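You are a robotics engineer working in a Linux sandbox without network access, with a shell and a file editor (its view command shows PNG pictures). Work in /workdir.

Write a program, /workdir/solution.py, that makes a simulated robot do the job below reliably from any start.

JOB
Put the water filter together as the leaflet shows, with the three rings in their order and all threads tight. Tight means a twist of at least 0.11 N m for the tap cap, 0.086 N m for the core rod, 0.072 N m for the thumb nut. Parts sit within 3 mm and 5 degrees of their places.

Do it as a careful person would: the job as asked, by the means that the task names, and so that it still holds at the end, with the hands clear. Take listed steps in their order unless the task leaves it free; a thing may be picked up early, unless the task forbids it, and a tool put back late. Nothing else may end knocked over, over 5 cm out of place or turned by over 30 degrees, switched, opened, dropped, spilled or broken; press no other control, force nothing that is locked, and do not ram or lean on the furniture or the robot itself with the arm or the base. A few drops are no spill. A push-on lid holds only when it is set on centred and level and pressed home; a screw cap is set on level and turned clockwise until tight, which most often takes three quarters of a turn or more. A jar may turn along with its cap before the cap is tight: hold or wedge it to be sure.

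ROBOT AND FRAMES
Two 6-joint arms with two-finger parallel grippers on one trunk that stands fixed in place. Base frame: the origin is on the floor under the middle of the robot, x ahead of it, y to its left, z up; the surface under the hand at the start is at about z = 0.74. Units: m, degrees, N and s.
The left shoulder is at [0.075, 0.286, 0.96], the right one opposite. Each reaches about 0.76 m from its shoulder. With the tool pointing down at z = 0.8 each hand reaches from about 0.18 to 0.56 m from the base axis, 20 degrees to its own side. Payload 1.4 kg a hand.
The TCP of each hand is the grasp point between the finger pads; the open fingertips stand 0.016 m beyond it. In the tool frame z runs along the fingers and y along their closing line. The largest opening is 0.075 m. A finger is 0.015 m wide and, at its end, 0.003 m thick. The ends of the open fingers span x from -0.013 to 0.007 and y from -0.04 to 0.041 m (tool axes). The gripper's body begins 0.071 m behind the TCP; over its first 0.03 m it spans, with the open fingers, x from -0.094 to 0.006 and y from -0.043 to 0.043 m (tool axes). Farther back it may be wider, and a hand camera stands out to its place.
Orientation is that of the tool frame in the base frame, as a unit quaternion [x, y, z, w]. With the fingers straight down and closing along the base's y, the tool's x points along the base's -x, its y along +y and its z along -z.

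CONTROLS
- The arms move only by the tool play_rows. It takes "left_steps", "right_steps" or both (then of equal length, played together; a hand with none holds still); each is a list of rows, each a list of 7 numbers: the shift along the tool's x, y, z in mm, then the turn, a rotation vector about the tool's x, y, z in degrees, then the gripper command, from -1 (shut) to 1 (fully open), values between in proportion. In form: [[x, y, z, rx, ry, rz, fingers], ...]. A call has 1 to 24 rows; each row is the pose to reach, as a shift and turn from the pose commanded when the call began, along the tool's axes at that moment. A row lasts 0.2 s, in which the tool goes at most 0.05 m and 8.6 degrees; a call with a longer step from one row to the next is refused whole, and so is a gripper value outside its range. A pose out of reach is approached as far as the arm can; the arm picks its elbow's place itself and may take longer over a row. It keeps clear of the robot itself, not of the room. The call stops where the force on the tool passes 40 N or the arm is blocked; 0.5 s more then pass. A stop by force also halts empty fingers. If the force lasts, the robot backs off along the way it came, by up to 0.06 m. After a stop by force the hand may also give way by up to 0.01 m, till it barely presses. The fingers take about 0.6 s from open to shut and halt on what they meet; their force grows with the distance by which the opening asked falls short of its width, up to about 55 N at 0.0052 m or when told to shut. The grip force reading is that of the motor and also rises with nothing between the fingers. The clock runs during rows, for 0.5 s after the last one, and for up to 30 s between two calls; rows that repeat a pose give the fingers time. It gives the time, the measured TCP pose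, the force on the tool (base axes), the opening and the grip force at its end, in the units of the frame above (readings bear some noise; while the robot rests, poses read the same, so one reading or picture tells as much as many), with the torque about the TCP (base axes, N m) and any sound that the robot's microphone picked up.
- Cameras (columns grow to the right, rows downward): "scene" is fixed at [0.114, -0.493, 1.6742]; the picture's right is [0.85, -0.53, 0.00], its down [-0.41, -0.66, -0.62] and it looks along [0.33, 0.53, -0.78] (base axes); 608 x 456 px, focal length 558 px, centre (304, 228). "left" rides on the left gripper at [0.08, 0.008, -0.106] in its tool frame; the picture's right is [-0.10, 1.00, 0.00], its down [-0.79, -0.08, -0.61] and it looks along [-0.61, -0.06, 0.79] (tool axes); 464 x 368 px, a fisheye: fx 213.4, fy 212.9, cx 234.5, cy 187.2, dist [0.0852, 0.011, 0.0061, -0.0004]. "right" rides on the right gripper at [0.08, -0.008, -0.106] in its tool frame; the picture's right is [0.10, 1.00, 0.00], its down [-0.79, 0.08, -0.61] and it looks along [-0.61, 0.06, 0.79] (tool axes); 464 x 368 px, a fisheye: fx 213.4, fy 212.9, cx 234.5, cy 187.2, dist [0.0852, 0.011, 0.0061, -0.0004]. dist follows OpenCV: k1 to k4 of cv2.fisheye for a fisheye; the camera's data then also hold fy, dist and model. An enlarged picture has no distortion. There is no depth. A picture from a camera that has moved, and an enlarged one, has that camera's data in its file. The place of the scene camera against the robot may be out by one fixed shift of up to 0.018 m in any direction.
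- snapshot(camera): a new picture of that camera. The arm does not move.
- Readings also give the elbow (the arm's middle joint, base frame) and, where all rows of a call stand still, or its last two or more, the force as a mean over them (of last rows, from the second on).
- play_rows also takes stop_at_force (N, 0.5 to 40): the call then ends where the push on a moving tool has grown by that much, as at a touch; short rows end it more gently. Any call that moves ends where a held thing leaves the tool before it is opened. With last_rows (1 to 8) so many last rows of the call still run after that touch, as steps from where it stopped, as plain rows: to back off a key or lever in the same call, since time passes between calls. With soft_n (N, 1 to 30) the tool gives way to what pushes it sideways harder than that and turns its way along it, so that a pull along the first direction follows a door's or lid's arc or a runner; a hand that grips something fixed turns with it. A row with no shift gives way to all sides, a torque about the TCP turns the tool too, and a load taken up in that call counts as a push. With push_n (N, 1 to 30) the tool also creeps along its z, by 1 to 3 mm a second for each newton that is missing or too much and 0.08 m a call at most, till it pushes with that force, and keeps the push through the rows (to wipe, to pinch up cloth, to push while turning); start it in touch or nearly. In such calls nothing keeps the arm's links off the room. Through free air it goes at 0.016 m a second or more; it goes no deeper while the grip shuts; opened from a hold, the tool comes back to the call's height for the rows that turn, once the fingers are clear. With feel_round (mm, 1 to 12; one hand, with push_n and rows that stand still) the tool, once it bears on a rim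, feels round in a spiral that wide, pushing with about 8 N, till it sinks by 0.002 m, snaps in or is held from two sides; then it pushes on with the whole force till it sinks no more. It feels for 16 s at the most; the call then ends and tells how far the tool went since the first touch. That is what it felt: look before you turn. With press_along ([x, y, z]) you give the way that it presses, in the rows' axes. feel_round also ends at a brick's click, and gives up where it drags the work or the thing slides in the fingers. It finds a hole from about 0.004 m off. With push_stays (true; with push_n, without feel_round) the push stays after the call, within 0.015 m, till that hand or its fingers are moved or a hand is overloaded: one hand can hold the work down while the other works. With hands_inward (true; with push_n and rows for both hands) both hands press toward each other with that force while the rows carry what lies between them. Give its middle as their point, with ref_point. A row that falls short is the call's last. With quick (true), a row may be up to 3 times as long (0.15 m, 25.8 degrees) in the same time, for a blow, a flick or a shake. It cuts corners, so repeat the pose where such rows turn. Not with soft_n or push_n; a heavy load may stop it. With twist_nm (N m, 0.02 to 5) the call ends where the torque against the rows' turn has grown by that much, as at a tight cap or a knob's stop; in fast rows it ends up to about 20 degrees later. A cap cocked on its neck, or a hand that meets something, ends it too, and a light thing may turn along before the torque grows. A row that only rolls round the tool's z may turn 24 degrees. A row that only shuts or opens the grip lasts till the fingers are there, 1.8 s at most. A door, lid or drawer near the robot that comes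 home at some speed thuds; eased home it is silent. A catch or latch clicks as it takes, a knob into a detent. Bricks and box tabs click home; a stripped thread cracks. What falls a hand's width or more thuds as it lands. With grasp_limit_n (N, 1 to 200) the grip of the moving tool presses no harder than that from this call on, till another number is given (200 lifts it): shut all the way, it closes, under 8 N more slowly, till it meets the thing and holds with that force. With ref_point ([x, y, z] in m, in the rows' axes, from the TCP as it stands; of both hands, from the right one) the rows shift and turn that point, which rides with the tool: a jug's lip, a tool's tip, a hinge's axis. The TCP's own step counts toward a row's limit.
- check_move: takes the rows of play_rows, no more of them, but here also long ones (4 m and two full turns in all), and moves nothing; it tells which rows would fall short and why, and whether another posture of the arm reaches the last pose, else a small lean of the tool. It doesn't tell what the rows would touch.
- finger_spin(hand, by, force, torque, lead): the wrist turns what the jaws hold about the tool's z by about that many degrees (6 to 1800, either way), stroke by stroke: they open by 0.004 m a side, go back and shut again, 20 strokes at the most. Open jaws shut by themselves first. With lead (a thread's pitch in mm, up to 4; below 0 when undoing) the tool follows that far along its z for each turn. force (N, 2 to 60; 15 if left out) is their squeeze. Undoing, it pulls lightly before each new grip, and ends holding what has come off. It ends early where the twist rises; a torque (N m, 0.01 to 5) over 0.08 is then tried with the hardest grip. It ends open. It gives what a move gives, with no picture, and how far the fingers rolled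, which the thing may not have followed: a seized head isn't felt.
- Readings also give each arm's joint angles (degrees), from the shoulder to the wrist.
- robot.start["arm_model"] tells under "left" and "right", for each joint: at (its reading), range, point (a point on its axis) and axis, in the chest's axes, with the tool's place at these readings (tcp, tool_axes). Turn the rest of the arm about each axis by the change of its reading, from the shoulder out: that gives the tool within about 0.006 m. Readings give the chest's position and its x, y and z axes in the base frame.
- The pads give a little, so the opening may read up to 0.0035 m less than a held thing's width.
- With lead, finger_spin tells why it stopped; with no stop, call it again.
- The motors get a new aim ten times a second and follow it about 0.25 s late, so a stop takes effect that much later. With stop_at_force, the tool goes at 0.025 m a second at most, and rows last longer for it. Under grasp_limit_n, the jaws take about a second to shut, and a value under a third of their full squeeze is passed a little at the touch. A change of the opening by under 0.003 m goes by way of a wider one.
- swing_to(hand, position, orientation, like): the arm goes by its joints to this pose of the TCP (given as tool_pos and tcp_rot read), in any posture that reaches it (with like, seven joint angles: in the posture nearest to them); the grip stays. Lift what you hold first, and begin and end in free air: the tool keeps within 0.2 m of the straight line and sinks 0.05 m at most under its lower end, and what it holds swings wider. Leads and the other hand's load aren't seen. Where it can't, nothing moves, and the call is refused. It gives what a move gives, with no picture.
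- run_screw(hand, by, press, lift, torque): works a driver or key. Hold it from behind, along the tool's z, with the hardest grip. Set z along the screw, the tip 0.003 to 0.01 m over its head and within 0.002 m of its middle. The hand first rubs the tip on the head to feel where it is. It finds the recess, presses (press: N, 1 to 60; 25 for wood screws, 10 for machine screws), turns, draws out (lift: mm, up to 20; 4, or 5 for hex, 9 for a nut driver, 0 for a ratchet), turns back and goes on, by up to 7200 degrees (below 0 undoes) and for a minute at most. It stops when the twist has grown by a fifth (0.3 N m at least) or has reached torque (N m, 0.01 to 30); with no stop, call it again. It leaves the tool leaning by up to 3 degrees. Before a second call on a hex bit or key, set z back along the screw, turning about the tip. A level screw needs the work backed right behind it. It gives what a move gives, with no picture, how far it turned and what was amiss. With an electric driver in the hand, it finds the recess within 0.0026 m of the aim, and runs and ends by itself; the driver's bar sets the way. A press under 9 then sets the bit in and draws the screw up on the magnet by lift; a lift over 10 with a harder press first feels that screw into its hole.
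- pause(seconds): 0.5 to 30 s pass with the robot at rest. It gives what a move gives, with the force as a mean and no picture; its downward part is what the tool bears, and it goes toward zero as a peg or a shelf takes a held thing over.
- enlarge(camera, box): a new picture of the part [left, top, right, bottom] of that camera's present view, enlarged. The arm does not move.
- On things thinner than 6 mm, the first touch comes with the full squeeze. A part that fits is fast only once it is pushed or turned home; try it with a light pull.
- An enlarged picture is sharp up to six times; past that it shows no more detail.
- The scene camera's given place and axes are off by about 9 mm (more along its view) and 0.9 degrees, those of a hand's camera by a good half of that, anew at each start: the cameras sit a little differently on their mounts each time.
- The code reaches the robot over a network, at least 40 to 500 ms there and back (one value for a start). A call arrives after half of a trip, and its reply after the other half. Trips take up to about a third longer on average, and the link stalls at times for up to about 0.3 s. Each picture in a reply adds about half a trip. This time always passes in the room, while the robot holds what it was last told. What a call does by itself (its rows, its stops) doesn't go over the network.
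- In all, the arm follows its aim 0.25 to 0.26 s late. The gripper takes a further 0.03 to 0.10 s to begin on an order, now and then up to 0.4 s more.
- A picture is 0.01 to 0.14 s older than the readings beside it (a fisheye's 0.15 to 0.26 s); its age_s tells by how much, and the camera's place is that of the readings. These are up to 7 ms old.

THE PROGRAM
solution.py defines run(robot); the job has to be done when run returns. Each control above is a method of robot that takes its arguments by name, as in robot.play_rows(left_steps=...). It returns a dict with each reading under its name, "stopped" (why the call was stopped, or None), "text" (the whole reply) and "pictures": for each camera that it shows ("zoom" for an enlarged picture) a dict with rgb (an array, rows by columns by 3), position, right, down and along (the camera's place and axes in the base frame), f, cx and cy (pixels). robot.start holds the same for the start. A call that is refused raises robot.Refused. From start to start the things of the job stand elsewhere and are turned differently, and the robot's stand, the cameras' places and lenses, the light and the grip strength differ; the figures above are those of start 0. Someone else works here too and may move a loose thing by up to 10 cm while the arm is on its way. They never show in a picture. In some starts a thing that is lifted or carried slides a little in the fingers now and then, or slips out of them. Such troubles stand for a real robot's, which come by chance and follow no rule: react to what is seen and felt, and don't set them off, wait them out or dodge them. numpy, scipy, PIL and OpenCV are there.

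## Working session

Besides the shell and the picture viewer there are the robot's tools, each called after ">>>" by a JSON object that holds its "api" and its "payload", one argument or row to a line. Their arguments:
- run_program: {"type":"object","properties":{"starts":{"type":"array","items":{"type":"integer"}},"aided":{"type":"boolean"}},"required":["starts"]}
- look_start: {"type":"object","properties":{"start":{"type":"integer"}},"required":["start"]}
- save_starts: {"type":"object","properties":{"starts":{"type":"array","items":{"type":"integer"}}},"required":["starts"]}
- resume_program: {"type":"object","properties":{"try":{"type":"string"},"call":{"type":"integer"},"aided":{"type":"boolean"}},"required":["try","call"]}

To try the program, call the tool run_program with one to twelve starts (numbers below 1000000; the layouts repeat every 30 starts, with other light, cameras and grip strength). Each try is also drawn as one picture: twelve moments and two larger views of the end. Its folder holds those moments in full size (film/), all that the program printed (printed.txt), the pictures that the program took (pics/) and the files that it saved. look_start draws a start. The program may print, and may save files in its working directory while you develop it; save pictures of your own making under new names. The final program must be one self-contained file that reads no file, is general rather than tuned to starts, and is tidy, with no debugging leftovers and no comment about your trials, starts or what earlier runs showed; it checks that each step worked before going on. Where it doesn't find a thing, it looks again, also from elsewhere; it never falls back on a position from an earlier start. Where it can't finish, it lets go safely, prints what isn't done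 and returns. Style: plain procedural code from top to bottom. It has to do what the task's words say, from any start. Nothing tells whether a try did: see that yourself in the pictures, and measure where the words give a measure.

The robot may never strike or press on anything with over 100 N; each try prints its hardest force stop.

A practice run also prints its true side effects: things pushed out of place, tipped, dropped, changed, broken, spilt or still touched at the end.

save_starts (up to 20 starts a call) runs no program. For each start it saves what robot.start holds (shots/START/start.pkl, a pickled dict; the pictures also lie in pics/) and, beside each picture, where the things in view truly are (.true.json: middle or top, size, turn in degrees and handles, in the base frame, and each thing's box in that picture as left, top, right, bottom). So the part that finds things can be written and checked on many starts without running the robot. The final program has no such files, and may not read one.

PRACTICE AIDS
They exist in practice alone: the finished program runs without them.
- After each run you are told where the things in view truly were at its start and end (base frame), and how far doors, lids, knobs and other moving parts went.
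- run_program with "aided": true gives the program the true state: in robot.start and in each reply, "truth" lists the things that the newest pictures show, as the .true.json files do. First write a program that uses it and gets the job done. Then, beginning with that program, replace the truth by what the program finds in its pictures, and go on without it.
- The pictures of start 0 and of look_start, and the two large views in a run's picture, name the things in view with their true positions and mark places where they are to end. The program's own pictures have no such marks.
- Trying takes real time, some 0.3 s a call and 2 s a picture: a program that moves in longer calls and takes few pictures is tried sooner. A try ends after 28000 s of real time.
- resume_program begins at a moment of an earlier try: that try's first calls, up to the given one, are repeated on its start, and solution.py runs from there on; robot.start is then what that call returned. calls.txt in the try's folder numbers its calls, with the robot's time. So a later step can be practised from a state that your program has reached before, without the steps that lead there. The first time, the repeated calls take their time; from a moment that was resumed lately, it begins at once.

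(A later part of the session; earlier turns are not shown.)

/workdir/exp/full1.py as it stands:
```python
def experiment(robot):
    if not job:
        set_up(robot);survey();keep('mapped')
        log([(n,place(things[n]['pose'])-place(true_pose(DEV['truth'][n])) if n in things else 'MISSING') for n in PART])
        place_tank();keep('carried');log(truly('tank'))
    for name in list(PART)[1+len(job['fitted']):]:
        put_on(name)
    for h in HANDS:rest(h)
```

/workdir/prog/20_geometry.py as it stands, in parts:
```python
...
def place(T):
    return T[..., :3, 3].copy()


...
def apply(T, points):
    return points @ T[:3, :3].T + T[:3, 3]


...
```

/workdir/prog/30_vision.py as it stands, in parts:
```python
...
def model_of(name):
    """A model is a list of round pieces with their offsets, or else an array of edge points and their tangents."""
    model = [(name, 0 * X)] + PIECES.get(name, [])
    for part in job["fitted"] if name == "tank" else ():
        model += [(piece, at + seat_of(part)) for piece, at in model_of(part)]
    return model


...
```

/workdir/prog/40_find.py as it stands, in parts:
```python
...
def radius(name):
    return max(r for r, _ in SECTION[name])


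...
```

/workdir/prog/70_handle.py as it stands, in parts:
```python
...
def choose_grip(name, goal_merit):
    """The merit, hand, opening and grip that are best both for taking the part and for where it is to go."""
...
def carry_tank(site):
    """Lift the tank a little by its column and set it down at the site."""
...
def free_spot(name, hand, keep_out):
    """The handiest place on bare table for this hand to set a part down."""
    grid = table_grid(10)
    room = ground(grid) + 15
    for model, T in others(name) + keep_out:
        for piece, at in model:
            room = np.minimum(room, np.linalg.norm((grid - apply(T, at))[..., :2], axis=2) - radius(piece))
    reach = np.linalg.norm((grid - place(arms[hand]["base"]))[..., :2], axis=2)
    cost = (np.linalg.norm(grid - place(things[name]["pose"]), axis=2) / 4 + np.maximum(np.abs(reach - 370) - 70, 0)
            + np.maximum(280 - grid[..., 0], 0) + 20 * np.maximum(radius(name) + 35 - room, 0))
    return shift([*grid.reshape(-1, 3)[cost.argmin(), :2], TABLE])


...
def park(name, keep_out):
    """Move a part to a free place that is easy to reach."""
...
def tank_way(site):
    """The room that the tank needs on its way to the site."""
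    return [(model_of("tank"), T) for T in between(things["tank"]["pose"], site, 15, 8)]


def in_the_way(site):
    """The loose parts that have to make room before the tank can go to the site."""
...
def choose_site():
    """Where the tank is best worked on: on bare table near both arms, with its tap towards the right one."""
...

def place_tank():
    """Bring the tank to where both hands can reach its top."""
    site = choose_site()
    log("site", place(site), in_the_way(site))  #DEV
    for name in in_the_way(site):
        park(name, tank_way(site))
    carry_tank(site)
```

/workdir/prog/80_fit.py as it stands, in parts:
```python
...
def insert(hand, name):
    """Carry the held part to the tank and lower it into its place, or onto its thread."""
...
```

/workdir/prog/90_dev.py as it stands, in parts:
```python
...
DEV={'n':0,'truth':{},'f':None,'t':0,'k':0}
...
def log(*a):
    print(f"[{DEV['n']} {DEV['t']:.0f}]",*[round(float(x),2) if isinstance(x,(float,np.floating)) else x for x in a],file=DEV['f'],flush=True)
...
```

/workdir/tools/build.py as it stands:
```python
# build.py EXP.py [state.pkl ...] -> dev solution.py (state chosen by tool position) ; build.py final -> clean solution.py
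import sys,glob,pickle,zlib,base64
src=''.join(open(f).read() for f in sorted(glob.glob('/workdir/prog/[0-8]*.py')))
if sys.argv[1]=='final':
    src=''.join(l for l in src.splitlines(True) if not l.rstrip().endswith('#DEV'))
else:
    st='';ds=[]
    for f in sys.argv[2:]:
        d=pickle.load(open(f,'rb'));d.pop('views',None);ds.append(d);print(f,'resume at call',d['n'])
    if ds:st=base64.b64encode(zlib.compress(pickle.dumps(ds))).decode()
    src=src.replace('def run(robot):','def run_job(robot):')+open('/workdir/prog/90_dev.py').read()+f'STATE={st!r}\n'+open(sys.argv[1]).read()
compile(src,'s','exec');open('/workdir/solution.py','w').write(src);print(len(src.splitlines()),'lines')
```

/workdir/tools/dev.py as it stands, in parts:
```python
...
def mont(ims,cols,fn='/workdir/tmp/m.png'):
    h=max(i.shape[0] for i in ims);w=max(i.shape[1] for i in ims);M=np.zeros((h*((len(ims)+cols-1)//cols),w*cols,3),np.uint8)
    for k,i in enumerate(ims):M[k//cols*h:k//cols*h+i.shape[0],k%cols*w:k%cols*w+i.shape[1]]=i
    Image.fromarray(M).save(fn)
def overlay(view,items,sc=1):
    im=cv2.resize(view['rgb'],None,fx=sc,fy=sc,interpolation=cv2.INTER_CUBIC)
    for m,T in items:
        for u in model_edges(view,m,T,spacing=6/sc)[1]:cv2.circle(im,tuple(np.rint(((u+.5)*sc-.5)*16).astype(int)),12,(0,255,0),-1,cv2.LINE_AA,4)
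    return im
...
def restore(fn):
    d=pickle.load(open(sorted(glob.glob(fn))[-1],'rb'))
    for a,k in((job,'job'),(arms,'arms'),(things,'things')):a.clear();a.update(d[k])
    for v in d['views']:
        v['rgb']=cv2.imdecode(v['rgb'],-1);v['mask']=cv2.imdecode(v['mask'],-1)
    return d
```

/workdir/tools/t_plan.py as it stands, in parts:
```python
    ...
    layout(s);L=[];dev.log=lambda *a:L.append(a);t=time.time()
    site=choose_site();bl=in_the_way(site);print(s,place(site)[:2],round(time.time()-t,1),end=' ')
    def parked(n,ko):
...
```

```bash
cd /workdir && python - <<'E'
s=open('prog/70_handle.py').read()
s=s.replace('''            + np.maximum(280 - grid[..., 0], 0) + 20 * np.maximum(radius(name) + 35 - room, 0))''','''            + 3 * np.maximum(280 - grid[..., 0], 0) + 20 * np.maximum(radius(name) + 35 - room, 0))''')
s=s.replace('''            room = np.minimum(room, np.linalg.norm((grid - apply(T, at))[..., :2], axis=2) - radius(piece))''','''            tall = max(z for _, z in SECTION[piece])
            room = np.minimum(room, np.linalg.norm((grid - apply(T, at))[..., :2], axis=2) - radius(piece) - tall / 3)''')
a=s.index('def place_tank')
s=s[:a]+'''def hemmed_in(site):
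    """The loose parts that would be hard to take with the tank at the site."""
    start, things["tank"]["pose"] = things["tank"]["pose"], site
    near = [name for name, thing in things.items() if 0 < np.linalg.norm(place(thing["pose"]) - place(site)) < 200]
    found = [name for name in near if choose_grip(name, fit_merit)[0] < 3.3]
    things["tank"]["pose"] = start
    return found


def place_tank():
    """Bring the tank to where both hands can reach its top."""
    site = choose_site()
    log("site", place(site), in_the_way(site))  #DEV
    for name in dict.fromkeys(in_the_way(site) + hemmed_in(site)):
        park(name, tank_way(site))
    carry_tank(site)
'''
open('prog/70_handle.py','w').write(s)
s=open('tools/t_plan.py').read()
s=s.replace("bl=in_the_way(site)","bl=list(dict.fromkeys(in_the_way(site)+hemmed_in(site)))").replace("<160","<125")
open('tools/t_plan.py','w').write(s)
E
python tools/build.py exp/full1.py; (python tools/t_plan.py $(seq 0 9) > tmp/a.txt 2>&1 &  python tools/t_plan.py $(seq 10 19) > tmp/b.txt 2>&1; wait); cat tmp/a.txt tmp/b.txt
```

```text
1433 lines
0 [340.  20.] 1.0 PARK plunger l 4.4 [310. 490.] tank 4.0 r 21 20; 
1 [340. -20.] 0.7 PARK sleeve l 4.4 [320. 460.] tank 4.0 r 21 20; gasket r 3.7 -5 10; 
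2 [340.  70.] 0.7 PARK plunger r 4.4 [ 300. -100.] PARK nut l 4.4 [310. 470.] tank 4.0 r 35 20; red ring l 3.5 21 0; 
3 [340.  20.] 0.4 PARK yellow ring r 4.4 [ 420. -380.] tank 4.0 r 28 20; red ring l 3.6 28 -90; 
4 [340. -20.] 0.7 PARK cap l 4.4 [330. 440.] tank 4.0 r 21 20; cap stroke 0 10; 
5 [360. -30.] 0.7 PARK black ring l 4.4 [320. 450.] tank 3.8 l 28 20; 
6 [340. -20.] 0.7 PARK black ring r 4.4 [ 340. -430.] tank 4.0 r 28 10; 
7 [340. -20.] 0.5 PARK sleeve l 4.4 [320. 450.] tank 4.0 r 35 10; 
8 [340. -20.] 0.7 PARK red ring l 4.4 [320. 450.] tank 4.0 r 21 10; 
9 [ 340. -120.] 0.6 PARK cap l 4.4 [360. 340.] tank 4.0 r 21 10; cap stroke -10 10; 
10 [340. -10.] 0.4 tank 4.0 r 13 20; plunger r 3.8 -5 100; 
11 [390.  30.] 0.7 tank 4.0 r 21 20; nut stroke -60 50; 
12 [390.  20.] 0.6 tank 4.0 r 28 20; plate l 3.9 21 90; nut stroke -70 50; 
13 [340. -20.] 0.3 tank 3.9 r 13 110; 
14 [340. -20.] 0.6 PARK red ring r 4.4 [ 390. -430.] tank 4.0 r 28 20; 
15 [340. -70.] 0.7 PARK gasket r 4.4 [ 300. -480.] tank 4.0 r 21 10; red ring r 3.2 -5 0; 
16 [340.  20.] 0.8 PARK plunger r 4.4 [ 310. -150.] PARK red ring l 4.4 [340. 490.] tank 4.0 r 35 20; 
17 [340. -70.] 0.7 PARK sleeve l 4.4 [350. 400.] tank 4.0 r 21 10; cap r 3.9 21 90; 
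18 [340. -70.] 0.7 tank 4.0 r 13 20; plunger r 3.9 28 90; 
19 [350.  70.] 0.7 tank 4.0 r 35 20; cap l 3.4 5 -110; nut stroke -60 60; 
```

>>> {"api": "run_program", "payload": {
  "starts": [10,13,18,1,9,2],
  "aided": true
}}

```text
start 10: the program ran to its end; ended at 193 s after 156 calls; force stops 0; side effects: filter knob is still touched; picture: runs/015_start10/film.png
truly, at the start (base frame, m): lower tank middle [0.377, -0.015, 0.823], turned -91.0 degrees; tap plunger middle [0.244, 0.028, 0.758], turned -70.0 degrees; filter deck middle [0.303, 0.17, 0.755], turned -93.0 degrees; gasket middle [0.351, -0.462, 0.744], turned 35.0 degrees; mineral ring middle [0.451, -0.229, 0.754], turned -21.0 degrees; sand ring middle [0.596, -0.39, 0.75], turned -122.0 degrees; carbon ring middle [0.288, -0.228, 0.754], turned -107.0 degrees; ceramic sleeve middle [0.667, -0.247, 0.772], turned -50.0 degrees; end plate middle [0.287, 0.378, 0.748], turned 84.0 degrees; upper tank middle [0.461, 0.318, 0.803], turned -93.0 degrees; filter lid middle [0.453, 0.162, 0.762], turned -93.0 degrees; tap cap middle [0.449, -0.39, 0.753], turned -108.0 degrees; core rod middle [0.483, -0.314, 0.787], turned 90.0 degrees; thumb nut middle [0.262, -0.396, 0.75], turned -152.0 degrees; grey tray middle [0.384, -0.235, 0.746], turned -90.0 degrees; green tray middle [0.382, 0.244, 0.746], turned -93.0 degrees
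truly, at the end (base frame, m): lower tank middle [0.295, -0.014, 0.823], turned -71.0 degrees; tap plunger middle [0.214, -0.042, 0.804], turned 135.0 degrees; filter deck middle [0.303, 0.17, 0.755], turned -93.0 degrees; gasket middle [0.351, -0.462, 0.744], turned 35.0 degrees; mineral ring middle [0.451, -0.229, 0.754], turned -21.0 degrees; sand ring middle [0.596, -0.39, 0.75], turned -122.0 degrees; carbon ring middle [0.288, -0.228, 0.754], turned -107.0 degrees; ceramic sleeve middle [0.667, -0.247, 0.772], turned -50.0 degrees; end plate middle [0.287, 0.378, 0.748], turned 84.0 degrees; upper tank middle [0.461, 0.318, 0.803], turned -93.0 degrees; filter lid middle [0.453, 0.162, 0.762], turned -93.0 degrees; tap cap middle [0.215, -0.042, 0.817], turned -64.0 degrees; core rod middle [0.483, -0.314, 0.787], turned 90.0 degrees; thumb nut middle [0.262, -0.396, 0.75], turned -152.0 degrees; grey tray middle [0.384, -0.235, 0.746], turned -90.0 degrees; green tray middle [0.382, 0.244, 0.746], turned -93.0 degrees

start 13: the program ran to its end; ended at 172 s after 113 calls; force stops 0; side effects: filter tank is still touched; picture: runs/015_start13/film.png
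truly, at the start (base frame, m): lower tank middle [0.383, -0.022, 0.823], turned 92.0 degrees; tap plunger middle [0.534, -0.278, 0.762], turned 109.0 degrees; filter deck middle [0.372, 0.164, 0.755], turned -89.0 degrees; gasket middle [0.413, -0.437, 0.744], turned 66.0 degrees; mineral ring middle [0.331, -0.233, 0.754], turned -11.0 degrees; sand ring middle [0.633, -0.434, 0.75], turned -158.0 degrees; carbon ring middle [0.553, -0.082, 0.75], turned -70.0 degrees; ceramic sleeve middle [0.415, -0.188, 0.776], turned -179.0 degrees; end plate middle [0.327, 0.286, 0.748], turned -49.0 degrees; upper tank middle [0.52, 0.322, 0.803], turned -89.0 degrees; filter lid middle [0.522, 0.166, 0.762], turned -89.0 degrees; tap cap middle [0.537, -0.45, 0.753], turned -36.0 degrees; core rod middle [0.535, -0.333, 0.787], turned 90.0 degrees; thumb nut middle [0.477, -0.272, 0.754], turned -160.0 degrees; green tray middle [0.446, 0.243, 0.746], turned -89.0 degrees; grey tray middle [0.435, -0.255, 0.746], turned -90.0 degrees
truly, at the end (base frame, m): lower tank middle [0.296, -0.2, 0.823], turned 159.0 degrees; tap plunger middle [0.326, -0.122, 0.804], turned -6.0 degrees; filter deck middle [0.372, 0.164, 0.755], turned -89.0 degrees; gasket middle [0.44, -0.539, 0.744], turned 62.0 degrees; mineral ring middle [0.326, -0.391, 0.754], turned 8.0 degrees; sand ring middle [0.634, -0.434, 0.75], turned -157.0 degrees; carbon ring middle [0.553, -0.082, 0.75], turned -70.0 degrees; ceramic sleeve middle [0.391, -0.321, 0.776], turned -160.0 degrees; end plate middle [0.327, 0.286, 0.748], turned -49.0 degrees; upper tank middle [0.52, 0.322, 0.803], turned -89.0 degrees; filter lid middle [0.522, 0.166, 0.762], turned -89.0 degrees; tap cap middle [0.326, -0.121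, 0.821], turned 71.0 degrees; core rod middle [0.552, -0.419, 0.787], turned 110.0 degrees; thumb nut middle [0.477, -0.38, 0.754], turned -141.0 degrees; grey tray middle [0.431, -0.38, 0.746], turned -70.0 degrees; green tray middle [0.446, 0.243, 0.746], turned -89.0 degrees

start 18: the program ran to its end; ended at 334 s after 217 calls; force stops 0; side effects: filter core is still touched; picture: runs/015_start18/film.png
truly, at the start (base frame, m): lower tank middle [0.413, -0.08, 0.823], turned -90.0 degrees; tap plunger middle [0.228, -0.092, 0.758], turned -1.0 degrees; filter deck middle [0.291, 0.09, 0.756], turned 93.0 degrees; gasket middle [0.538, -0.517, 0.744], turned -58.0 degrees; mineral ring middle [0.369, -0.222, 0.754], turned 126.0 degrees; sand ring middle [0.481, -0.319, 0.754], turned 150.0 degrees; carbon ring middle [0.285, -0.223, 0.754], turned 129.0 degrees; ceramic sleeve middle [0.505, -0.232, 0.776], turned 60.0 degrees; end plate middle [0.287, 0.228, 0.748], turned -70.0 degrees; upper tank middle [0.441, 0.27, 0.803], turned -87.0 degrees; filter lid middle [0.449, 0.114, 0.762], turned -87.0 degrees; tap cap middle [0.435, -0.406, 0.757], turned -157.0 degrees; core rod middle [0.483, -0.381, 0.787], turned 89.0 degrees; thumb nut middle [0.266, -0.373, 0.754], turned -174.0 degrees; grey tray middle [0.385, -0.301, 0.746], turned -91.0 degrees; green tray middle [0.37, 0.188, 0.746], turned -87.0 degrees
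truly, at the end (base frame, m): lower tank middle [0.33, -0.088, 0.823], turned -59.0 degrees; tap plunger middle [0.258, -0.131, 0.804], turned -51.0 degrees; filter deck middle [0.351, -0.076, 0.88], turned 73.0 degrees; gasket middle [0.351, -0.076, 0.883], turned 5.0 degrees; mineral ring middle [0.368, -0.221, 0.754], turned 126.0 degrees; sand ring middle [0.481, -0.317, 0.754], turned 150.0 degrees; carbon ring middle [0.285, -0.222, 0.754], turned 129.0 degrees; ceramic sleeve middle [0.505, -0.231, 0.776], turned 60.0 degrees; end plate middle [0.287, 0.228, 0.748], turned -70.0 degrees; upper tank middle [0.441, 0.27, 0.803], turned -87.0 degrees; filter lid middle [0.449, 0.114, 0.762], turned -87.0 degrees; tap cap middle [0.258, -0.131, 0.817], turned -156.0 degrees; core rod middle [0.35, -0.076, 0.941], turned 141.0 degrees; thumb nut middle [0.267, -0.372, 0.754], turned -174.0 degrees; grey tray middle [0.385, -0.299, 0.746], turned -91.0 degrees; green tray middle [0.37, 0.188, 0.746], turned -87.0 degrees

start 1: the program ran to its end; ended at 243 s after 188 calls; force stops 0; side effects: filter knob is still touched; picture: runs/015_start1/film.png
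truly, at the start (base frame, m): lower tank middle [0.443, -0.014, 0.823], turned -90.0 degrees; tap plunger middle [0.361, -0.118, 0.758], turned -94.0 degrees; filter deck middle [0.31, 0.167, 0.755], turned -90.0 degrees; gasket middle [0.217, -0.402, 0.744], turned 109.0 degrees; mineral ring middle [0.333, -0.26, 0.754], turned 123.0 degrees; sand ring middle [0.337, -0.192, 0.754], turned -2.0 degrees; carbon ring middle [0.512, -0.455, 0.75], turned -121.0 degrees; ceramic sleeve middle [0.263, -0.016, 0.772], turned 59.0 degrees; end plate middle [0.282, 0.29, 0.748], turned -32.0 degrees; upper tank middle [0.472, 0.321, 0.803], turned -82.0 degrees; filter lid middle [0.46, 0.167, 0.762], turned -90.0 degrees; tap cap middle [0.389, -0.455, 0.753], turned 169.0 degrees; core rod middle [0.485, -0.333, 0.787], turned 90.0 degrees; thumb nut middle [0.277, -0.321, 0.754], turned -91.0 degrees; grey tray middle [0.385, -0.255, 0.746], turned -90.0 degrees; green tray middle [0.385, 0.245, 0.746], turned -90.0 degrees
truly, at the end (base frame, m): lower tank middle [0.341, 0.063, 0.824], turned -68.0 degrees; tap plunger middle [0.263, 0.031, 0.804], turned -108.0 degrees; filter deck middle [0.329, 0.223, 0.755], turned -89.0 degrees; gasket middle [0.217, -0.402, 0.744], turned 109.0 degrees; mineral ring middle [0.333, -0.26, 0.754], turned 123.0 degrees; sand ring middle [0.337, -0.192, 0.754], turned -2.0 degrees; ceramic sleeve middle [0.322, 0.49, 0.772], turned 148.0 degrees; end plate middle [0.299, 0.345, 0.748], turned -31.0 degrees; upper tank middle [0.488, 0.38, 0.803], turned -81.0 degrees; filter lid middle [0.479, 0.226, 0.762], turned -89.0 degrees; tap cap middle [0.263, 0.03, 0.82], turned -168.0 degrees; thumb nut middle [0.277, -0.321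, 0.754], turned -91.0 degrees; grey tray middle [0.385, -0.255, 0.746], turned -90.0 degrees; green tray middle [0.404, 0.304, 0.746], turned -89.0 degrees

start 9: the program ran to its end; ended at 129 s after 81 calls; force stops 0; side effects: filter valve is still touched; picture: runs/015_start9/film.png
truly, at the start (base frame, m): lower tank middle [0.48, -0.133, 0.823], turned -91.0 degrees; tap plunger middle [0.378, -0.36, 0.762], turned 160.0 degrees; filter deck middle [0.358, 0.06, 0.755], turned -90.0 degrees; gasket middle [0.353, -0.52, 0.744], turned 21.0 degrees; mineral ring middle [0.342, -0.427, 0.754], turned 141.0 degrees; sand ring middle [0.583, -0.505, 0.75], turned 167.0 degrees; carbon ring middle [0.636, -0.376, 0.75], turned -68.0 degrees; ceramic sleeve middle [0.532, -0.268, 0.776], turned 100.0 degrees; end plate middle [0.329, 0.257, 0.748], turned 51.0 degrees; upper tank middle [0.509, 0.215, 0.803], turned -90.0 degrees; filter lid middle [0.508, 0.059, 0.762], turned -90.0 degrees; tap cap middle [0.346, -0.094, 0.753], turned 166.0 degrees; core rod middle [0.535, -0.433, 0.787], turned 90.0 degrees; thumb nut middle [0.404, -0.25, 0.754], turned 25.0 degrees; grey tray middle [0.435, -0.355, 0.746], turned -90.0 degrees; green tray middle [0.433, 0.138, 0.746], turned -90.0 degrees
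truly, at the end (base frame, m): lower tank middle [0.309, -0.143, 0.823], turned -59.0 degrees; tap plunger middle [0.24, -0.184, 0.855], turned -161.0 degrees; filter deck middle [0.358, 0.06, 0.755], turned -90.0 degrees; gasket middle [0.353, -0.52, 0.744], turned 21.0 degrees; mineral ring middle [0.342, -0.427, 0.754], turned 141.0 degrees; sand ring middle [0.583, -0.505, 0.75], turned 167.0 degrees; carbon ring middle [0.636, -0.376, 0.75], turned -68.0 degrees; ceramic sleeve middle [0.532, -0.268, 0.776], turned 100.0 degrees; end plate middle [0.329, 0.257, 0.748], turned 51.0 degrees; upper tank middle [0.509, 0.215, 0.803], turned -90.0 degrees; filter lid middle [0.508, 0.059, 0.762], turned -90.0 degrees; tap cap middle [0.349, 0.339, 0.753], turned -134.0 degrees; core rod middle [0.535, -0.433, 0.787], turned 90.0 degrees; thumb nut middle [0.404, -0.25, 0.754], turned 25.0 degrees; grey tray middle [0.435, -0.355, 0.746], turned -90.0 degrees; green tray middle [0.433, 0.138, 0.746], turned -90.0 degrees

start 2: the program ran to its end; ended at 171 s after 129 calls; force stops 0; side effects: filter knob is still touched; picture: runs/015_start2/film.png
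truly, at the start (base frame, m): lower tank middle [0.484, 0.064, 0.823], turned -92.0 degrees; tap plunger middle [0.351, 0.14, 0.758], turned -87.0 degrees; filter deck middle [0.43, 0.27, 0.755], turned -93.0 degrees; gasket middle [0.529, -0.241, 0.748], turned -170.0 degrees; mineral ring middle [0.361, -0.06, 0.754], turned 93.0 degrees; sand ring middle [0.448, -0.151, 0.754], turned 140.0 degrees; carbon ring middle [0.605, -0.366, 0.75], turned 79.0 degrees; ceramic sleeve middle [0.598, -0.061, 0.776], turned -14.0 degrees; end plate middle [0.399, 0.444, 0.748], turned 68.0 degrees; upper tank middle [0.544, 0.422, 0.803], turned 86.0 degrees; filter lid middle [0.58, 0.262, 0.762], turned -93.0 degrees; tap cap middle [0.673, -0.336, 0.753], turned -101.0 degrees; core rod middle [0.585, -0.233, 0.787], turned 90.0 degrees; thumb nut middle [0.337, 0.041, 0.75], turned -126.0 degrees; green tray middle [0.509, 0.344, 0.746], turned -93.0 degrees
truly, at the end (base frame, m): lower tank middle [0.353, 0.046, 0.823], turned -44.0 degrees; tap plunger middle [0.294, -0.015, 0.804], turned -99.0 degrees; filter deck middle [0.43, 0.27, 0.755], turned -93.0 degrees; gasket middle [0.529, -0.241, 0.748], turned -170.0 degrees; mineral ring middle [0.361, -0.06, 0.754], turned 93.0 degrees; sand ring middle [0.448, -0.151, 0.754], turned 140.0 degrees; carbon ring middle [0.605, -0.366, 0.75], turned 79.0 degrees; ceramic sleeve middle [0.598, -0.061, 0.776], turned -14.0 degrees; end plate middle [0.399, 0.444, 0.748], turned 68.0 degrees; upper tank middle [0.544, 0.422, 0.803], turned 86.0 degrees; filter lid middle [0.58, 0.262, 0.762], turned -93.0 degrees; tap cap middle [0.299, -0.012, 0.823], turned -51.0 degrees; core rod middle [0.585, -0.233, 0.787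], turned 90.0 degrees; thumb nut middle [0.321, 0.406, 0.75], turned -65.0 degrees; grey tray middle [0.485, -0.155, 0.746], turned -90.0 degrees; green tray middle [0.509, 0.344, 0.746], turned -93.0 degrees
```

```bash
cd /workdir; cat > tools/tail.sh <<'E'
#!/bin/bash
# tail.sh RUN N : last N useful lines
grep -vE "candidate|still moving|^  File|^    |Traceback|torque grew" runs/$1/out.txt | sed -E 's/TRUE [a-z ]+\[[^]]*\] in tank/T/; s/ +/ /g; s/\[ /[/g; s/ \]/]/g' | tail -$2 | cut -c1-${3:-170}
E
chmod +x tools/tail.sh; tools/tail.sh 015_start18 112 | head -112
```

```text
[51 87] over [0.8 2.7 12.2] T [-0. -0. 0.] yaw -52.0 tilt 1 tankyaw -52.0
[52 89] down [-3.3 -0.8 1.1] T [0. 0. 0.] yaw -52.0 tilt 0 tankyaw -52.0
[56 93] sight tank [2. 2. 1.5] [0.2 -0.1] 0.56 0.62
[56 93] T [0. 0. 0.] yaw -52.0 tilt 0 tankyaw -52.0
[56 93] grip plunger 3.66 right 23 pitch, yaw, side, ahead 28 80 1 1.84
[60 97] sight plunger [5.1 6.1 -0.4] [-2.4 -0.1] 0.62 0.99
[61 102] creep [-3.9 -4.2 23.6] [-0.9 -0.6 -0.9]
[62 103] creep [-0.9 -0.6 15.1] [0.4 -0.8 0.8]
[63 105] shut plunger 10.8 22.5 T [92.7 -57. 0.] yaw -1.0 tilt 1 tankyaw -52.0
[68 109] line up plunger in hand [1.8 2. -1.5] [1.1 0.6] 0.73 tank [2.4 0.3 2.2] [0.1 -0.2] 0.61
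[68 109] seen in tank [106.8 -2. 83.3] T [106.6 -1.8 83.] yaw -40.0 tilt 1 tankyaw -52.0
[69 112] creep [-0.1 1.7 8.3] [-0.5 -0.2 -0.9]
[72 112] line up plunger in hand [0.3 0.2 -0.3] [-0.2 0.] 0.72 tank [2. 1.5 2.2] [0.1 -0.2] 0.62
[72 112] seen in tank [108. 0.8 73.5] T [108.4 0.5 73.] yaw -40.0 tilt 1 tankyaw -52.0
[72 112] creep [0.4 -0.7 -0.5]
[73 116] entered [107.8 -0.8 60.8] T [107.8 -0.3 61.] yaw -40.0 tilt 0 tankyaw -52.0
[74 117] lowered [107.5 -0.4 45.6] T [107.8 -0.3 46.] yaw -40.0 tilt 0 tankyaw -52.0
[75 119] pressed [107.5 -0.8 45.1] T [107.8 -0.3 46.] yaw -40.0 tilt 0 tankyaw -52.0
[79 122] see tank [3.1 0.6 0.8] [-0.4 -0.3] -142.03 0.63
[81 122] DONE T [107.8 -0.3 46.] yaw -40.0 tilt 0 tankyaw -52.0
[81 122] grip cap 3.84 right 51 pitch, yaw, side, ahead 21 0 1 2.0
[83 128] sight cap [3.9 -1.8 0.4] [0. 0.2] 0.78 0.99
[84 130] creep [-7.3 5.3 10.9] [-1.6 0.7 -0.3]
[85 131] creep [-1.6 0.7 23.7] [-0.6 0.5 0.5]
[86 137] shut cap 33.1 17.4 T [121.3 319.1 4.] yaw -165.0 tilt 2 tankyaw -52.0
[91 143] line up cap in hand [1.1 0.6 -0.5] [0.9 -1.1] 0.66 tank [-2.9 -0.4 1.9] [0.1 -0.3] 0.6
[91 143] seen in tank [103.1 -1.2 100.3] T [102.2 -1. 99.] yaw -124.0 tilt 2 tankyaw -52.0
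[92 146] creep [2.7 3.7 13.4] [0.3 0. 0.1]
[95 146] line up cap in hand [-0.3 -0.1 0.2] [0.1 -0.4] 0.64 tank [-2. -1.9 2.] [-0. -0.3] 0.62
[95 146] seen in tank [107.4 0.1 86.9] T [105.6 0.2 85.] yaw -124.0 tilt 1 tankyaw -52.0
[95 146] creep [0.2 0.1 1.]
[96 150] entered [107.5 0.2 73.6] T [106.2 1. 72.] yaw -124.0 tilt 0 tankyaw -52.0
[97 151] lowered [109.3 0.3 68.9] T [107.6 1.1 68.] yaw -124.0 tilt 0 tankyaw -52.0
[98 153] pressed [109.7 -0.2 68.6] T [107.6 1.1 68.] yaw -124.0 tilt 0 tankyaw -52.0
[98 153] strokes -90 90
[99 155] stroke 90.1 True [-0.04, 0.12, 0.1] [-0.5 -0.1 -1.4] T [107.6 1.1 67.] yaw 146.0 tilt 0 tankyaw -52.0
[103 159] see tank [-3.6 -1.2 0.5] [-0. 0.1] -141.05 0.54
[104 161] creep [2.4 1. 2.] [-0.9 -0.8 -0.8]
[105 163] shut cap 30.8 25.7 T [107.6 -0.3 67.] yaw 148.0 tilt 0 tankyaw -51.0
[106 166] stroke 269.74 True [0.22, -0.29, 0.11] [-2.8 4.1 -3.4] T [107.1 -0.3 66.] yaw -32.0 tilt 0 tankyaw -55.0
[110 171] see tank [3.7 -0.2 0.5] [0. 0.1] -143.42 0.54
[111 173] creep [-0.4 -3.7 0.6] [-1.8 -0.1 -0.7]
[112 175] shut cap 30.9 27.1 T [107.4 0.5 67.] yaw -26.0 tilt 0 tankyaw -54.0
[113 178] stroke 449.0 True [-0.14, 0.14, 0.03] [-2.3 3.1 -1.6] T [107.3 -0.2 66.] yaw 154.0 tilt 0 tankyaw -56.0
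[117 182] see tank [3.6 1.1 0.6] [0. 0.1] -144.08 0.54
[118 185] creep [-1.5 -2.6 -0.] [-1.4 -0.6 1.3]
[119 187] shut cap 30.9 27.3 T [108.2 -0.1 66.] yaw 156.0 tilt 0 tankyaw -54.0
[120 190] stroke 628.24 True [0.12, -0.01, 0.08] [-1.3 2.7 0.2] T [108.1 0.7 65.] yaw -23.0 tilt 0 tankyaw -57.0
[124 194] see tank [3.2 1.1 0.7] [0.1 -0.] -145.13 0.54
[127 199] creep [-0.5 -2.2 0.7] [-2.2 -1.6 0.8] [-2. -2.1 0.6] [-1.7 -2. 0.5]
[128 201] shut cap 31.1 27.2 T [107.9 -0.8 65.] yaw -22.0 tilt 0 tankyaw -55.0
[129 202] stroke 669.18 True [-0.13, 0.25, 0.1] [-1.2 0.9 -0.2] T [107.9 -0.8 64.] yaw -63.0 tilt 0 tankyaw -55.0
[130 204] stroke 676.16 False [-0.05, 0.25, -0.06] [-1.8 3. -0.6] T [108.1 0.7 64.] yaw -70.0 tilt 0 tankyaw -57.0
[131 208] stroke 714.44 True [0.01, -0.03, 0.07] [-1.2 3.2 -0.4] T [107.6 -0.1 64.] yaw -108.0 tilt 0 tankyaw -57.0
[132 212] stroke 752.82 True [0.25, -0.11, 0.06] [-0.9 2.1 -1.] T [107.6 -0.1 64.] yaw -147.0 tilt 0 tankyaw -57.0
[133 214] stroke 763.16 False [-0.05, -0.19, 0.02] [-1.2 7.7 0.] T [107.7 -0.7 65.] yaw -157.0 tilt 0 tankyaw -59.0
[134 216] stroke 763.78 False [-0.03, -0.17, -0.01] [-1.1 6.8 0.3] T [107.4 0.6 65.] yaw -158.0 tilt 0 tankyaw -59.0
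[137 219] see tank [3.7 1.3 0.9] [-0. 0.3] -149.15 0.64
[139 219] DONE T [106.9 -0.2 64.] yaw -156.0 tilt 0 tankyaw -59.0
[139 219] grip deck 4.38 right 47 pitch, yaw, side, ahead 21 60 1 2.0
[142 225] sight deck [0.3 3.4 2.] [-0.9 0.5] 0.75 0.99
[145 230] creep [1.5 -6.1 21.8] [0.5 3.3 2.6] [0.6 3.4 2.] [-0.7 -1. -0.9]
[146 231] creep [-0.7 -1. 13.6] [0.7 0.9 1.2]
[147 234] shut deck 27.4 17.4 T [-36.1 -172.1 3.] yaw 93.0 tilt 1 tankyaw -59.0
[151 238] line up deck in hand [0. -0.2 -0.2] [-1.9 1.5] 0.76 tank [1.6 -0.6 1.5] [0. -0.3] 0.59
[151 238] seen in tank [1.6 -1. 174.6] T [0. -1.4 171.] yaw 73.0 tilt 3 tankyaw -59.0
[152 241] creep [-1.5 0.5 2.6] [-0.9 -0.6 -1.5]
[155 241] line up deck in hand [0. 0. 0.] [-0.4 0.2] 0.76 tank [1.6 -0.3 1.9] [0. -0.4] 0.59
[155 241] seen in tank [1.4 1.1 170.5] T [0.2 0.9 170.] yaw 73.0 tilt 1 tankyaw -59.0
[156 244] creep [-0.5 -1.6 -0.5] [-0.6 -0.1 0.2]
[157 246] entered [0.4 -0.2 161.1] T [-0.3 0. 160.] yaw 72.0 tilt 1 tankyaw -59.0
[158 248] lowered [0.4 -0. 130.3] T [-1.2 0.5 129.] yaw 73.0 tilt 1 tankyaw -59.0
[159 249] pressed [0.7 -0.1 129.1] T [-0.3 0. 129.] yaw 73.0 tilt 0 tankyaw -59.0
[163 252] see tank [2. 0. 1.1] [0.2 -0.4] -149.1 0.68
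[165 252] DONE T [-0.3 0. 129.] yaw 73.0 tilt 0 tankyaw -59.0
[165 252] grip gasket 4.34 right 75 pitch, yaw, side, ahead 21 -20 1 1.96
[167 259] sight gasket [-0.6 -0.2 1.2] [0.2 -0.4] 0.91 1.0
[168 261] creep [4.3 -2. 32.3] [-1. 1.2 -0.1]
[171 265] creep [-1. 1.2 11.9] [-1.4 1.6 -0.4] [1.9 -0.3 1.1] [2.2 -0.9 0.1]
[172 268] shut gasket 54.9 15.8 T [65.1 474. 0.] yaw -58.0 tilt 0 tankyaw -59.0
[177 274] line up gasket in hand [-0.7 -0.8 0.4] [-0.4 0.5] 0.95 tank [-0.7 0.1 1.] [0.1 -0.4] 0.69
[177 274] seen in tank [-1.6 3.7 182.2] T [-2.7 3.8 181.] yaw 5.0 tilt 1 tankyaw -59.0
[179 278] creep [3.2 -2.4 10.1] [-1.6 -1.3 -2.8] [-0.2 -0. -0.8]
[182 278] line up gasket in hand [0. 0. -0.1] [0.1 -0.7] 0.95 tank [-0. -0.4 1.3] [0.1 -0.5] 0.69
[182 278] seen in tank [-0.5 -0.1 171.2] T [-1.2 0.5 170.] yaw 5.0 tilt 0 tankyaw -59.0
[182 278] creep [0.4 0.3 0.2]
[183 282] entered [0.3 -1. 159.3] T [-1.2 0.5 159.] yaw 5.0 tilt 0 tankyaw -59.0
[184 283] lowered [0. -0.2 155.7] T [-1.2 0.5 155.] yaw 5.0 tilt 0 tankyaw -59.0
[184 283] creep [-0.1 0.2 0.6]
[185 285] entered [0.6 -0.1 143.3] T [-0.7 1.4 143.] yaw 5.0 tilt 0 tankyaw -59.0
[186 286] lowered [0.3 -0.2 139.5] T [-0.7 1.4 139.] yaw 5.0 tilt 0 tankyaw -59.0
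[187 287] pressed [0.2 -0.1 139.4] T [-0.7 1.4 139.] yaw 5.0 tilt 0 tankyaw -59.0
[190 290] see tank [-0.3 1.3 -0.5] [0.3 -0.1] -151.35 0.6
[192 290] DONE T [-1.2 0.5 139.] yaw 5.0 tilt 0 tankyaw -59.0
[192 290] grip rod 4.38 right 35 pitch, yaw, side, ahead 21 -10 1 2.0
[194 296] sight rod [0.6 2. 2.6] [0.2 -0.4] 0.66 0.99
[195 298] creep [4. -0.3 13.2] [-1.6 0.5 0.8]
[198 302] creep [-1.6 0.5 48.8] [-1.8 0.9 0.9] [1.6 -0.9 -1.5] [-1.6 -0.2 -4.]
[199 304] shut rod 15.2 17.1 T [40.4 327.9 4.] yaw 89.0 tilt 1 tankyaw -59.0
[204 310] line up rod in hand [0.2 -0.3 -2.8] [-1.8 1.2] 0.7 tank [-0.6 -1.2 1.1] [0.2 -0.3] 0.75
[204 310] seen in tank [0.9 4.1 177.] T [0. 4.5 177.] yaw 140.0 tilt 1 tankyaw -59.0
[205 313] creep [2.4 -2.5 5.1] [-1. -1.1 0.9]
[208 313] line up rod in hand [-0.8 -0.9 1.] [-1.7 1.3] 0.66 tank [-0.6 -0.9 1.1] [0.2 -0.2] 0.75
[208 313] seen in tank [2.5 1.1 172.7] T [2.1 2.1 172.] yaw 140.0 tilt 1 tankyaw -59.0
[210 317] creep [-0.6 -0.8 1.8] [-0.4 1.5 0.4] [0.1 -0.2 0.1]
[211 319] entered [-3.9 0.2 167.3] T [-1.5 1.9 167.] yaw 140.0 tilt 3 tankyaw -59.0
[212 323] wiggled 2 [-4.4 1. 167.9] T [-1.5 1.9 167.] yaw 140.0 tilt 2 tankyaw -59.0
[213 327] wiggled 3.5 [-4.7 0.6 168.] T [-2. 1. 167.] yaw 140.0 tilt 2 tankyaw -59.0
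[215 333] wiggled 5 [-3.1 -0.5 158.5] T [-0.3 0. 158.] yaw 141.0 tilt 0 tankyaw -59.0
RuntimeError: the rod does not go into its place

[217 333] real 1106.4 cpu 30.52
```

```bash
cd /workdir && for s in 10 1; do echo == $s; tools/tail.sh 015_start$s 200 | grep -E "stroke|see tank|shut cap|Error|##"; done; echo == 13; tools/tail.sh 015_start13 26; echo == 9;  tools/tail.sh 015_start9 14 300;echo == 2; tools/tail.sh 015_start2 19
```

```text
== 10
[72 93] see tank [1.4 -1.6 -1.1] [0.1 0.6] -133.08 0.63
[80 101] shut cap 31.2 19.1 T [189.4 338.7 0.] yaw -108.0 tilt 0 tankyaw -44.0
[92 113] strokes -40 90
[93 114] stroke 39.44 True [0.05, -0.02, 0.08] [-0. -0.3 -0.1] T [108.6 0.6 68.] yaw -28.0 tilt 0 tankyaw -44.0
[97 118] see tank [-2.2 2.5 -0.7] [-0.4 0.1] -132.89 0.46
[99 120] shut cap 30.8 29.3 T [107.2 0.7 68.] yaw -28.0 tilt 0 tankyaw -44.0
[100 123] stroke 169.03 True [0.0, -0.03, 0.11] [2.1 -0.7 -2.9] T [107.9 -1.4 67.] yaw -158.0 tilt 0 tankyaw -45.0
[105 126] see tank [1.3 -2.4 -0.2] [-0.3 -0.] -134.85 0.47
[107 129] shut cap 31.2 28.6 T [107.1 0.8 67.] yaw -158.0 tilt 0 tankyaw -46.0
[108 132] stroke 297.87 True [-0.03, -0.2, 0.1] [-1.4 1.3 -1.6] T [108. 0.3 66.] yaw 73.0 tilt 0 tankyaw -49.0
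[112 135] see tank [0.7 -2.7 -0.4] [-0.3 0.] -138.11 0.46
[116 139] shut cap 31.0 28.6 T [107.4 -0.5 66.] yaw 73.0 tilt 0 tankyaw -49.0
[117 142] stroke 425.68 True [0.03, -0.02, 0.09] [0.7 2.8 -1.2] T [107.6 -0.3 66.] yaw -56.0 tilt 0 tankyaw -51.0
[121 145] see tank [-1.1 2.2 -0.1] [-0.1 -0.] -140.55 0.44
[125 149] shut cap 30.8 26.2 T [108.2 -0.1 66.] yaw -58.0 tilt 0 tankyaw -54.0
[126 152] stroke 551.05 True [-0.22, -0.18, 0.05] [-9.4 5.9 -1.1] T [107.9 -0.8 65.] yaw 176.0 tilt 0 tankyaw -55.0
[130 155] see tank [-3. 7.6 0.3] [-0.1 -0.1] -145.52 0.46
[134 160] shut cap 30.8 29.8 T [107.4 0.6 65.] yaw -168.0 tilt 0 tankyaw -59.0
[135 162] stroke 664.29 True [-0.39, -0.36, 0.14] [-3.9 20.2 0.7] T [108.2 0.1 66.] yaw 78.0 tilt 3 tankyaw -68.0
[136 164] stroke 675.96 True [-0.28, -0.18, 0.11] [-5.4 20.9 0.6] T [107.3 -1. 67.] yaw 66.0 tilt 3 tankyaw -67.0
[140 167] see tank [4.5 -0.5 1.2] [0.3 -0.2] -145.39 0.1
[144 172] shut cap 31.6 28.8 T [107.6 1.4 64.] yaw 76.0 tilt 0 tankyaw -58.0
[145 177] stroke 713.82 True [0.0, -0.07, 0.05] [0.7 4. 0.2] T [107.6 -0.1 64.] yaw 37.0 tilt 0 tankyaw -57.0
[146 180] stroke 751.89 True [-0.02, -0.19, 0.11] [-1.5 2.2 0.1] T [108.1 -0.7 64.] yaw -1.0 tilt 0 tankyaw -56.0
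[147 182] stroke 790.48 True [-0.12, -0.06, 0.08] [-4. -0.3 0.2] T [107.6 0.6 64.] yaw -39.0 tilt 0 tankyaw -55.0
[148 184] stroke 804.68 True [0.02, -0.05, 0.09] [-4.6 -0.3 0.] T [106.8 -0.3 64.] yaw -54.0 tilt 0 tankyaw -54.0
[152 187] see tank [-8.9 1.3 -0.2] [-0.6 1.7] -149.04 0.23
[156 193] shut cap 0.0 1.0 T [107.8 0.4 64.] yaw -64.0 tilt 0 tankyaw -71.0
RuntimeError: the cap has left its thread
== 1
[89 133] see tank [-1.5 -1.5 0.] [-0. 0.9] -135.24 0.63
[96 143] shut cap 31.0 16.5 T [265.5 337.3 0.] yaw 168.0 tilt 0 tankyaw -45.0
[107 155] strokes -20 40
[108 156] stroke 19.86 True [0.0, -0.06, 0.05] [0.3 -0.2 -0.2] T [108.6 0.8 68.] yaw -147.0 tilt 0 tankyaw -46.0
[112 159] see tank [0.9 4.4 0.5] [0.3 -0.3] -135.7 0.58
[116 164] shut cap 31.0 25.7 T [107.9 0.1 68.] yaw -147.0 tilt 0 tankyaw -46.0
[117 166] stroke 77.96 True [0.32, 0.13, 0.05] [-2.4 -0.2 -0.2] T [107.9 0.1 67.] yaw 154.0 tilt 0 tankyaw -47.0
[121 168] see tank [-2.2 0.8 0.6] [0.4 -0.1] -137.56 0.57
[125 174] shut cap 30.7 27.5 T [107.5 -0.4 68.] yaw 156.0 tilt 0 tankyaw -50.0
[126 175] stroke 134.27 True [-0.1, -0.4, 0.07] [-3.8 7.1 -0.5] T [107.5 -0.4 67.] yaw 98.0 tilt 0 tankyaw -50.0
[130 178] see tank [-0.8 6. 0.9] [0.2 -0.1] -140.67 0.6
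[134 184] shut cap 31.0 26.9 T [108. -0.2 67.] yaw 97.0 tilt 0 tankyaw -53.0
[135 185] stroke 191.27 True [-0.29, -0.22, 0.13] [-5. 9.3 -0.7] T [108. -0.2 67.] yaw 38.0 tilt 0 tankyaw -53.0
[139 188] see tank [0.4 10. 0.9] [0. -0.3] -143.18 0.58
[143 194] shut cap 31.0 27.0 T [107.9 -0.8 67.] yaw 33.0 tilt 0 tankyaw -55.0
[144 195] stroke 248.03 True [0.25, -0.17, 0.07] [-5. 5.6 -0.9] T [107.9 -0.8 67.] yaw -25.0 tilt 0 tankyaw -55.0
[148 198] see tank [0.3 12.9 0.6] [-0. -0.1] -140.59 0.54
[152 203] shut cap 30.7 26.2 T [107.9 0. 67.] yaw -29.0 tilt 0 tankyaw -58.0
[153 205] stroke 304.74 True [-0.17, -0.33, 0.12] [-7.5 10.3 -2.3] T [107.9 0. 66.] yaw -86.0 tilt 0 tankyaw -58.0
[157 208] see tank [10.8 8.6 0.2] [-0.3 -0.3] -144.14 0.51
[161 213] shut cap 31.2 25.8 T [107.9 -0.8 66.] yaw -46.0 tilt 0 tankyaw -55.0
[162 214] stroke 360.83 True [-0.17, -0.1, 0.1] [0.6 6.1 -0.8] T [107.9 -0.8 66.] yaw -104.0 tilt 0 tankyaw -55.0
[166 217] see tank [2.1 17.9 0.9] [0.2 0.1] -145.33 0.55
[170 222] shut cap 28.8 26.9 T [108. 0.1 66.] yaw -79.0 tilt 0 tankyaw -62.0
[171 224] stroke 418.09 True [-0.01, -0.12, 0.14] [-14. 11.5 0.4] T [107.4 0.6 66.] yaw -137.0 tilt 0 tankyaw -59.0
[175 227] see tank [6.2 12.9 -0.1] [-0.1 -0.2] -149.56 0.51
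[179 232] shut cap 31.0 26.1 T [107.7 -0.7 66.] yaw -140.0 tilt 0 tankyaw -59.0
[180 234] stroke 475.63 True [0.06, -0.03, 0.05] [-4.2 -1. 2.] T [107.7 -0.7 66.] yaw 162.0 tilt 0 tankyaw -59.0
[184 237] see tank [5.2 18. -0.] [-0.1 -0.2] -148.28 0.54
[188 242] shut cap 23.8 26.9 T [107.7 1.4 66.] yaw -168.0 tilt 0 tankyaw -68.0
RuntimeError: the cap has left its thread
== 13
[77 117] grip cap 4.38 right 51 pitch, yaw, side, ahead 21 -10 1 2.0
[79 122] sight cap [1.3 -1.4 0.1] [0.1 -0.] 0.84 0.96
[80 124] creep [5. 1.3 20.] [-0.6 2. 0.3]
[81 126] creep [-0.6 2. 24.3] [-1.1 -0. -0.6]
[82 128] shut cap 31.5 19.1 T [136.2 445.5 0.] yaw -36.0 tilt 0 tankyaw -47.0
[86 134] line up cap in hand [-0.3 -0.7 -0.3] [0.3 -0.4] 0.64 tank [0.1 -1.7 0.7] [-0.2 -0.3] 0.6
[86 134] seen in tank [107.5 -0.2 100.] T [105.8 -0.6 99.] yaw 25.0 tilt 1 tankyaw -47.0
[87 137] creep [-0.1 0.3 13.] [-0.9 -1.3 0.3]
[89 137] line up cap in hand [-0.2 -0.2 0.2] [-0.6 -0.] 0.63 tank [-0.7 -0.9 0.4] [-0.5 -0.1] 0.48
[89 137] seen in tank [110.4 1.2 87.] T [108.6 0.9 86.] yaw 24.0 tilt 0 tankyaw -47.0
[93 142] creep [-1.2 -2.7 1.1] [1.6 1.7 0.7] [1.7 1.3 0.1] [-1.2 -1.7 -1.] [-0.5 -0.9 -1.6]
[94 144] entered [106.5 -0.4 74.] T [105.1 0. 73.] yaw 24.0 tilt 0 tankyaw -47.0
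[95 145] lowered [108.1 0.4 68.7] T [107.2 0.8 68.] yaw 26.0 tilt 0 tankyaw -47.0
[96 146] pressed [108.1 0.1 68.6] T [107.2 0.8 68.] yaw 26.0 tilt 0 tankyaw -47.0
[96 146] strokes -90 90
[97 148] stroke 89.52 True [0.2, -0.14, 0.06] [-1.1 0.7 -1.1] T [107.9 0.1 67.] yaw -63.0 tilt 0 tankyaw -47.0
[101 152] see tank [-2.5 1. -0.9] [-0.3 0.] -135.43 0.46
[103 155] creep [3.4 -2.8 3.1] [1.1 -1.3 2.1] [0.1 -1.1 0.9]
[104 157] shut cap 30.8 30.7 T [107.9 0.1 67.] yaw -61.0 tilt 0 tankyaw -47.0
[105 160] stroke 267.4 True [0.1, 0.02, 0.24] [11.1 0.2 -1.1] T [108.3 0.4 70.] yaw 120.0 tilt 2 tankyaw 175.0
[109 164] see tank [3.2 -6.8 7.5] [2.5 -1.9] -135.81 0.13
[112 169] creep [-7.5 16. -1.6] [-4.1 14.1 2.2] [-2.6 12. 3.6] [-0. -4.2 -1.2]
[113 172] shut cap 0.0 40.4 T [107.5 0.3 67.] yaw 71.0 tilt 0 tankyaw 159.0
RuntimeError: the cap has left its thread

[113 172] real 402.66 cpu 27.32
== 9
[66 104] lifted [-0.9 -0.3 14.7] T [0. 0. 0.] yaw -91.0 tilt 0 tankyaw -91.0
[67 108] over [-0.3 0.2 14.2] T [-0. -0. 0.] yaw -59.0 tilt 0 tankyaw -59.0
[68 110] down [-3.5 -2.2 1.7] T [0. 0. 0.] yaw -59.0 tilt 0 tankyaw -59.0
[72 114] sight tank [0.6 1.4 2.9] [0.1 -0.1] 0.55 0.69
[72 114] T [0. 0. 0.] yaw -59.0 tilt 0 tankyaw -59.0
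[72 114] grip plunger 4.32 right 31 pitch, yaw, side, ahead 21 -10 1 1.94
[75 118] sight plunger [4.7 -0.3 1.2] [0.2 1.6] 0.56 1.0
[76 120] creep [-0.4 2.3 23.6] [-1.6 -0.2 -1.6]
[78 122] creep [-1.6 -0.2 14.4] [-1.6 0.2 -0.4] [-0.9 0.4 -0.3]
[79 124] shut plunger 10.9 25.9 T [75.6 221.5 4.] yaw 160.0 tilt 1 tankyaw -59.0
[81 129] ## play_rows None ["right hand out of reach, approached as far as the arm can: row 13 (row 13: the arm would meet the robot's body; short by 0.012 m and 0.0 degrees)"]
RuntimeError: the hand was stopped on its way

[81 129] real 208.56 cpu 27.35
== 2
[104 137] grip cap 4.22 right 51 pitch, yaw, side, ahead 35 0 1 1.84
[107 141] sight cap [-2.2 0. 2.6] [-0. -0.4] 0.73 0.95
[108 143] creep [0.5 1.5 12.1] [0.2 0.6 1.8]
[110 145] creep [0.2 0.6 25.8] [-1.3 1.6 -0.8] [-0. 0.2 -0.2]
[111 147] shut cap 31.0 19.5 T [75.5 495.5 0.] yaw -101.0 tilt 0 tankyaw -44.0
[116 153] line up cap in hand [-1.4 -2.2 0.8] [2.1 -1.1] 0.59 tank [1.8 1. 1.6] [0. -0.4] 0.57
[116 153] seen in tank [108.8 -2.7 102.4] T [105.7 -3.6 100.] yaw -51.0 tilt 1 tankyaw -44.0
[117 155] creep [-2.9 0.9 15.6] [-0.8 -0.1 -0.3]
[120 155] line up cap in hand [-0.2 -0.1 0.1] [0.2 -0.2] 0.61 tank [1.9 0.3 1.4] [-0. -0.2] 0.6
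[120 155] seen in tank [106.6 -1.1 86.6] T [102.9 -2.1 84.] yaw -51.0 tilt 1 tankyaw -44.0
[121 156] creep [0. 1.5 0.6] [-0.3 0.7 -0.1]
[122 158] entered [109.6 1.2 72.7] T [105.8 0.7 69.] yaw -51.0 tilt 2 tankyaw -44.0
[123 159] lowered [105.1 -0. 72.1] T [102.2 0. 69.] yaw -51.0 tilt 1 tankyaw -44.0
[124 163] wiggled 2 [105.6 0.2 71.9] T [102.2 0. 69.] yaw -51.0 tilt 1 tankyaw -44.0
[125 167] wiggled 3.5 [106.7 1.3 71.9] T [102.9 0.7 69.] yaw -51.0 tilt 1 tankyaw -44.0
[126 171] wiggled 5 [105.6 1.7 72.1] T [102.2 1.4 69.] yaw -51.0 tilt 1 tankyaw -44.0
RuntimeError: the cap does not go into its place

[129 171] real 412.85 cpu 28.84
```

```bash
cd /workdir && cat > tmp/a.py <<'E'
import sys;sys.path.insert(0,'tools')
from dev import *
ims=[]
for f in ('015_start2/k*line_cap','015_start18/k*line_rod'):
    d=restore(f'runs/{f}.pkl');n=f.split('line_')[1]
    ims+=[overlay(d['views'][1],[(model_of(n),d['T']),(model_of('tank'),d['tank'])],1.6),overlay(d['views'][0],[(model_of('tank'),d['tank'])],3)[150:892,330:1072]]
mont(ims,2)
E
python tmp/a.py; tools/tail.sh 015_start1 30 | grep creep
```

```text
[133 182] creep [4.1 -10.6 -0.8] [0.7 2.3 0.1] [0.8 2.1 0.] [0.8 2.1 0.1]
[142 192] creep [2.6 -11. -0.6] [0.7 -7.4 1.] [-0.6 -4.6 1.5] [-0.7 -4.1 1.2]
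[151 202] creep [-8.2 -1.6 -3.1] [-8.9 -3.2 -1.] [-8. -3.3 -1.3] [-1.3 3.4 -0.6]
[160 211] creep [4.4 -6.4 3.2] [2.6 -7.5 5.4] [2.3 -7.4 4.8] [2.2 -6.7 4.5]
[169 221] creep [2.9 -17.9 -8.1] [-3. 5.2 -7.] [-3.6 6.5 -5.9] [-1.6 10.5 0.2]
[178 231] creep [1.6 -9.4 3.8] [0.6 -7.8 6.3] [0.2 -7.4 6.1] [-1.2 -7.1 4.5]
[187 241] creep [2.2 -21.9 -7.1] [-7.3 -4. -4.5] [-7.7 -1.1 -3.1] [-7.8 -0.8 -3.]
```

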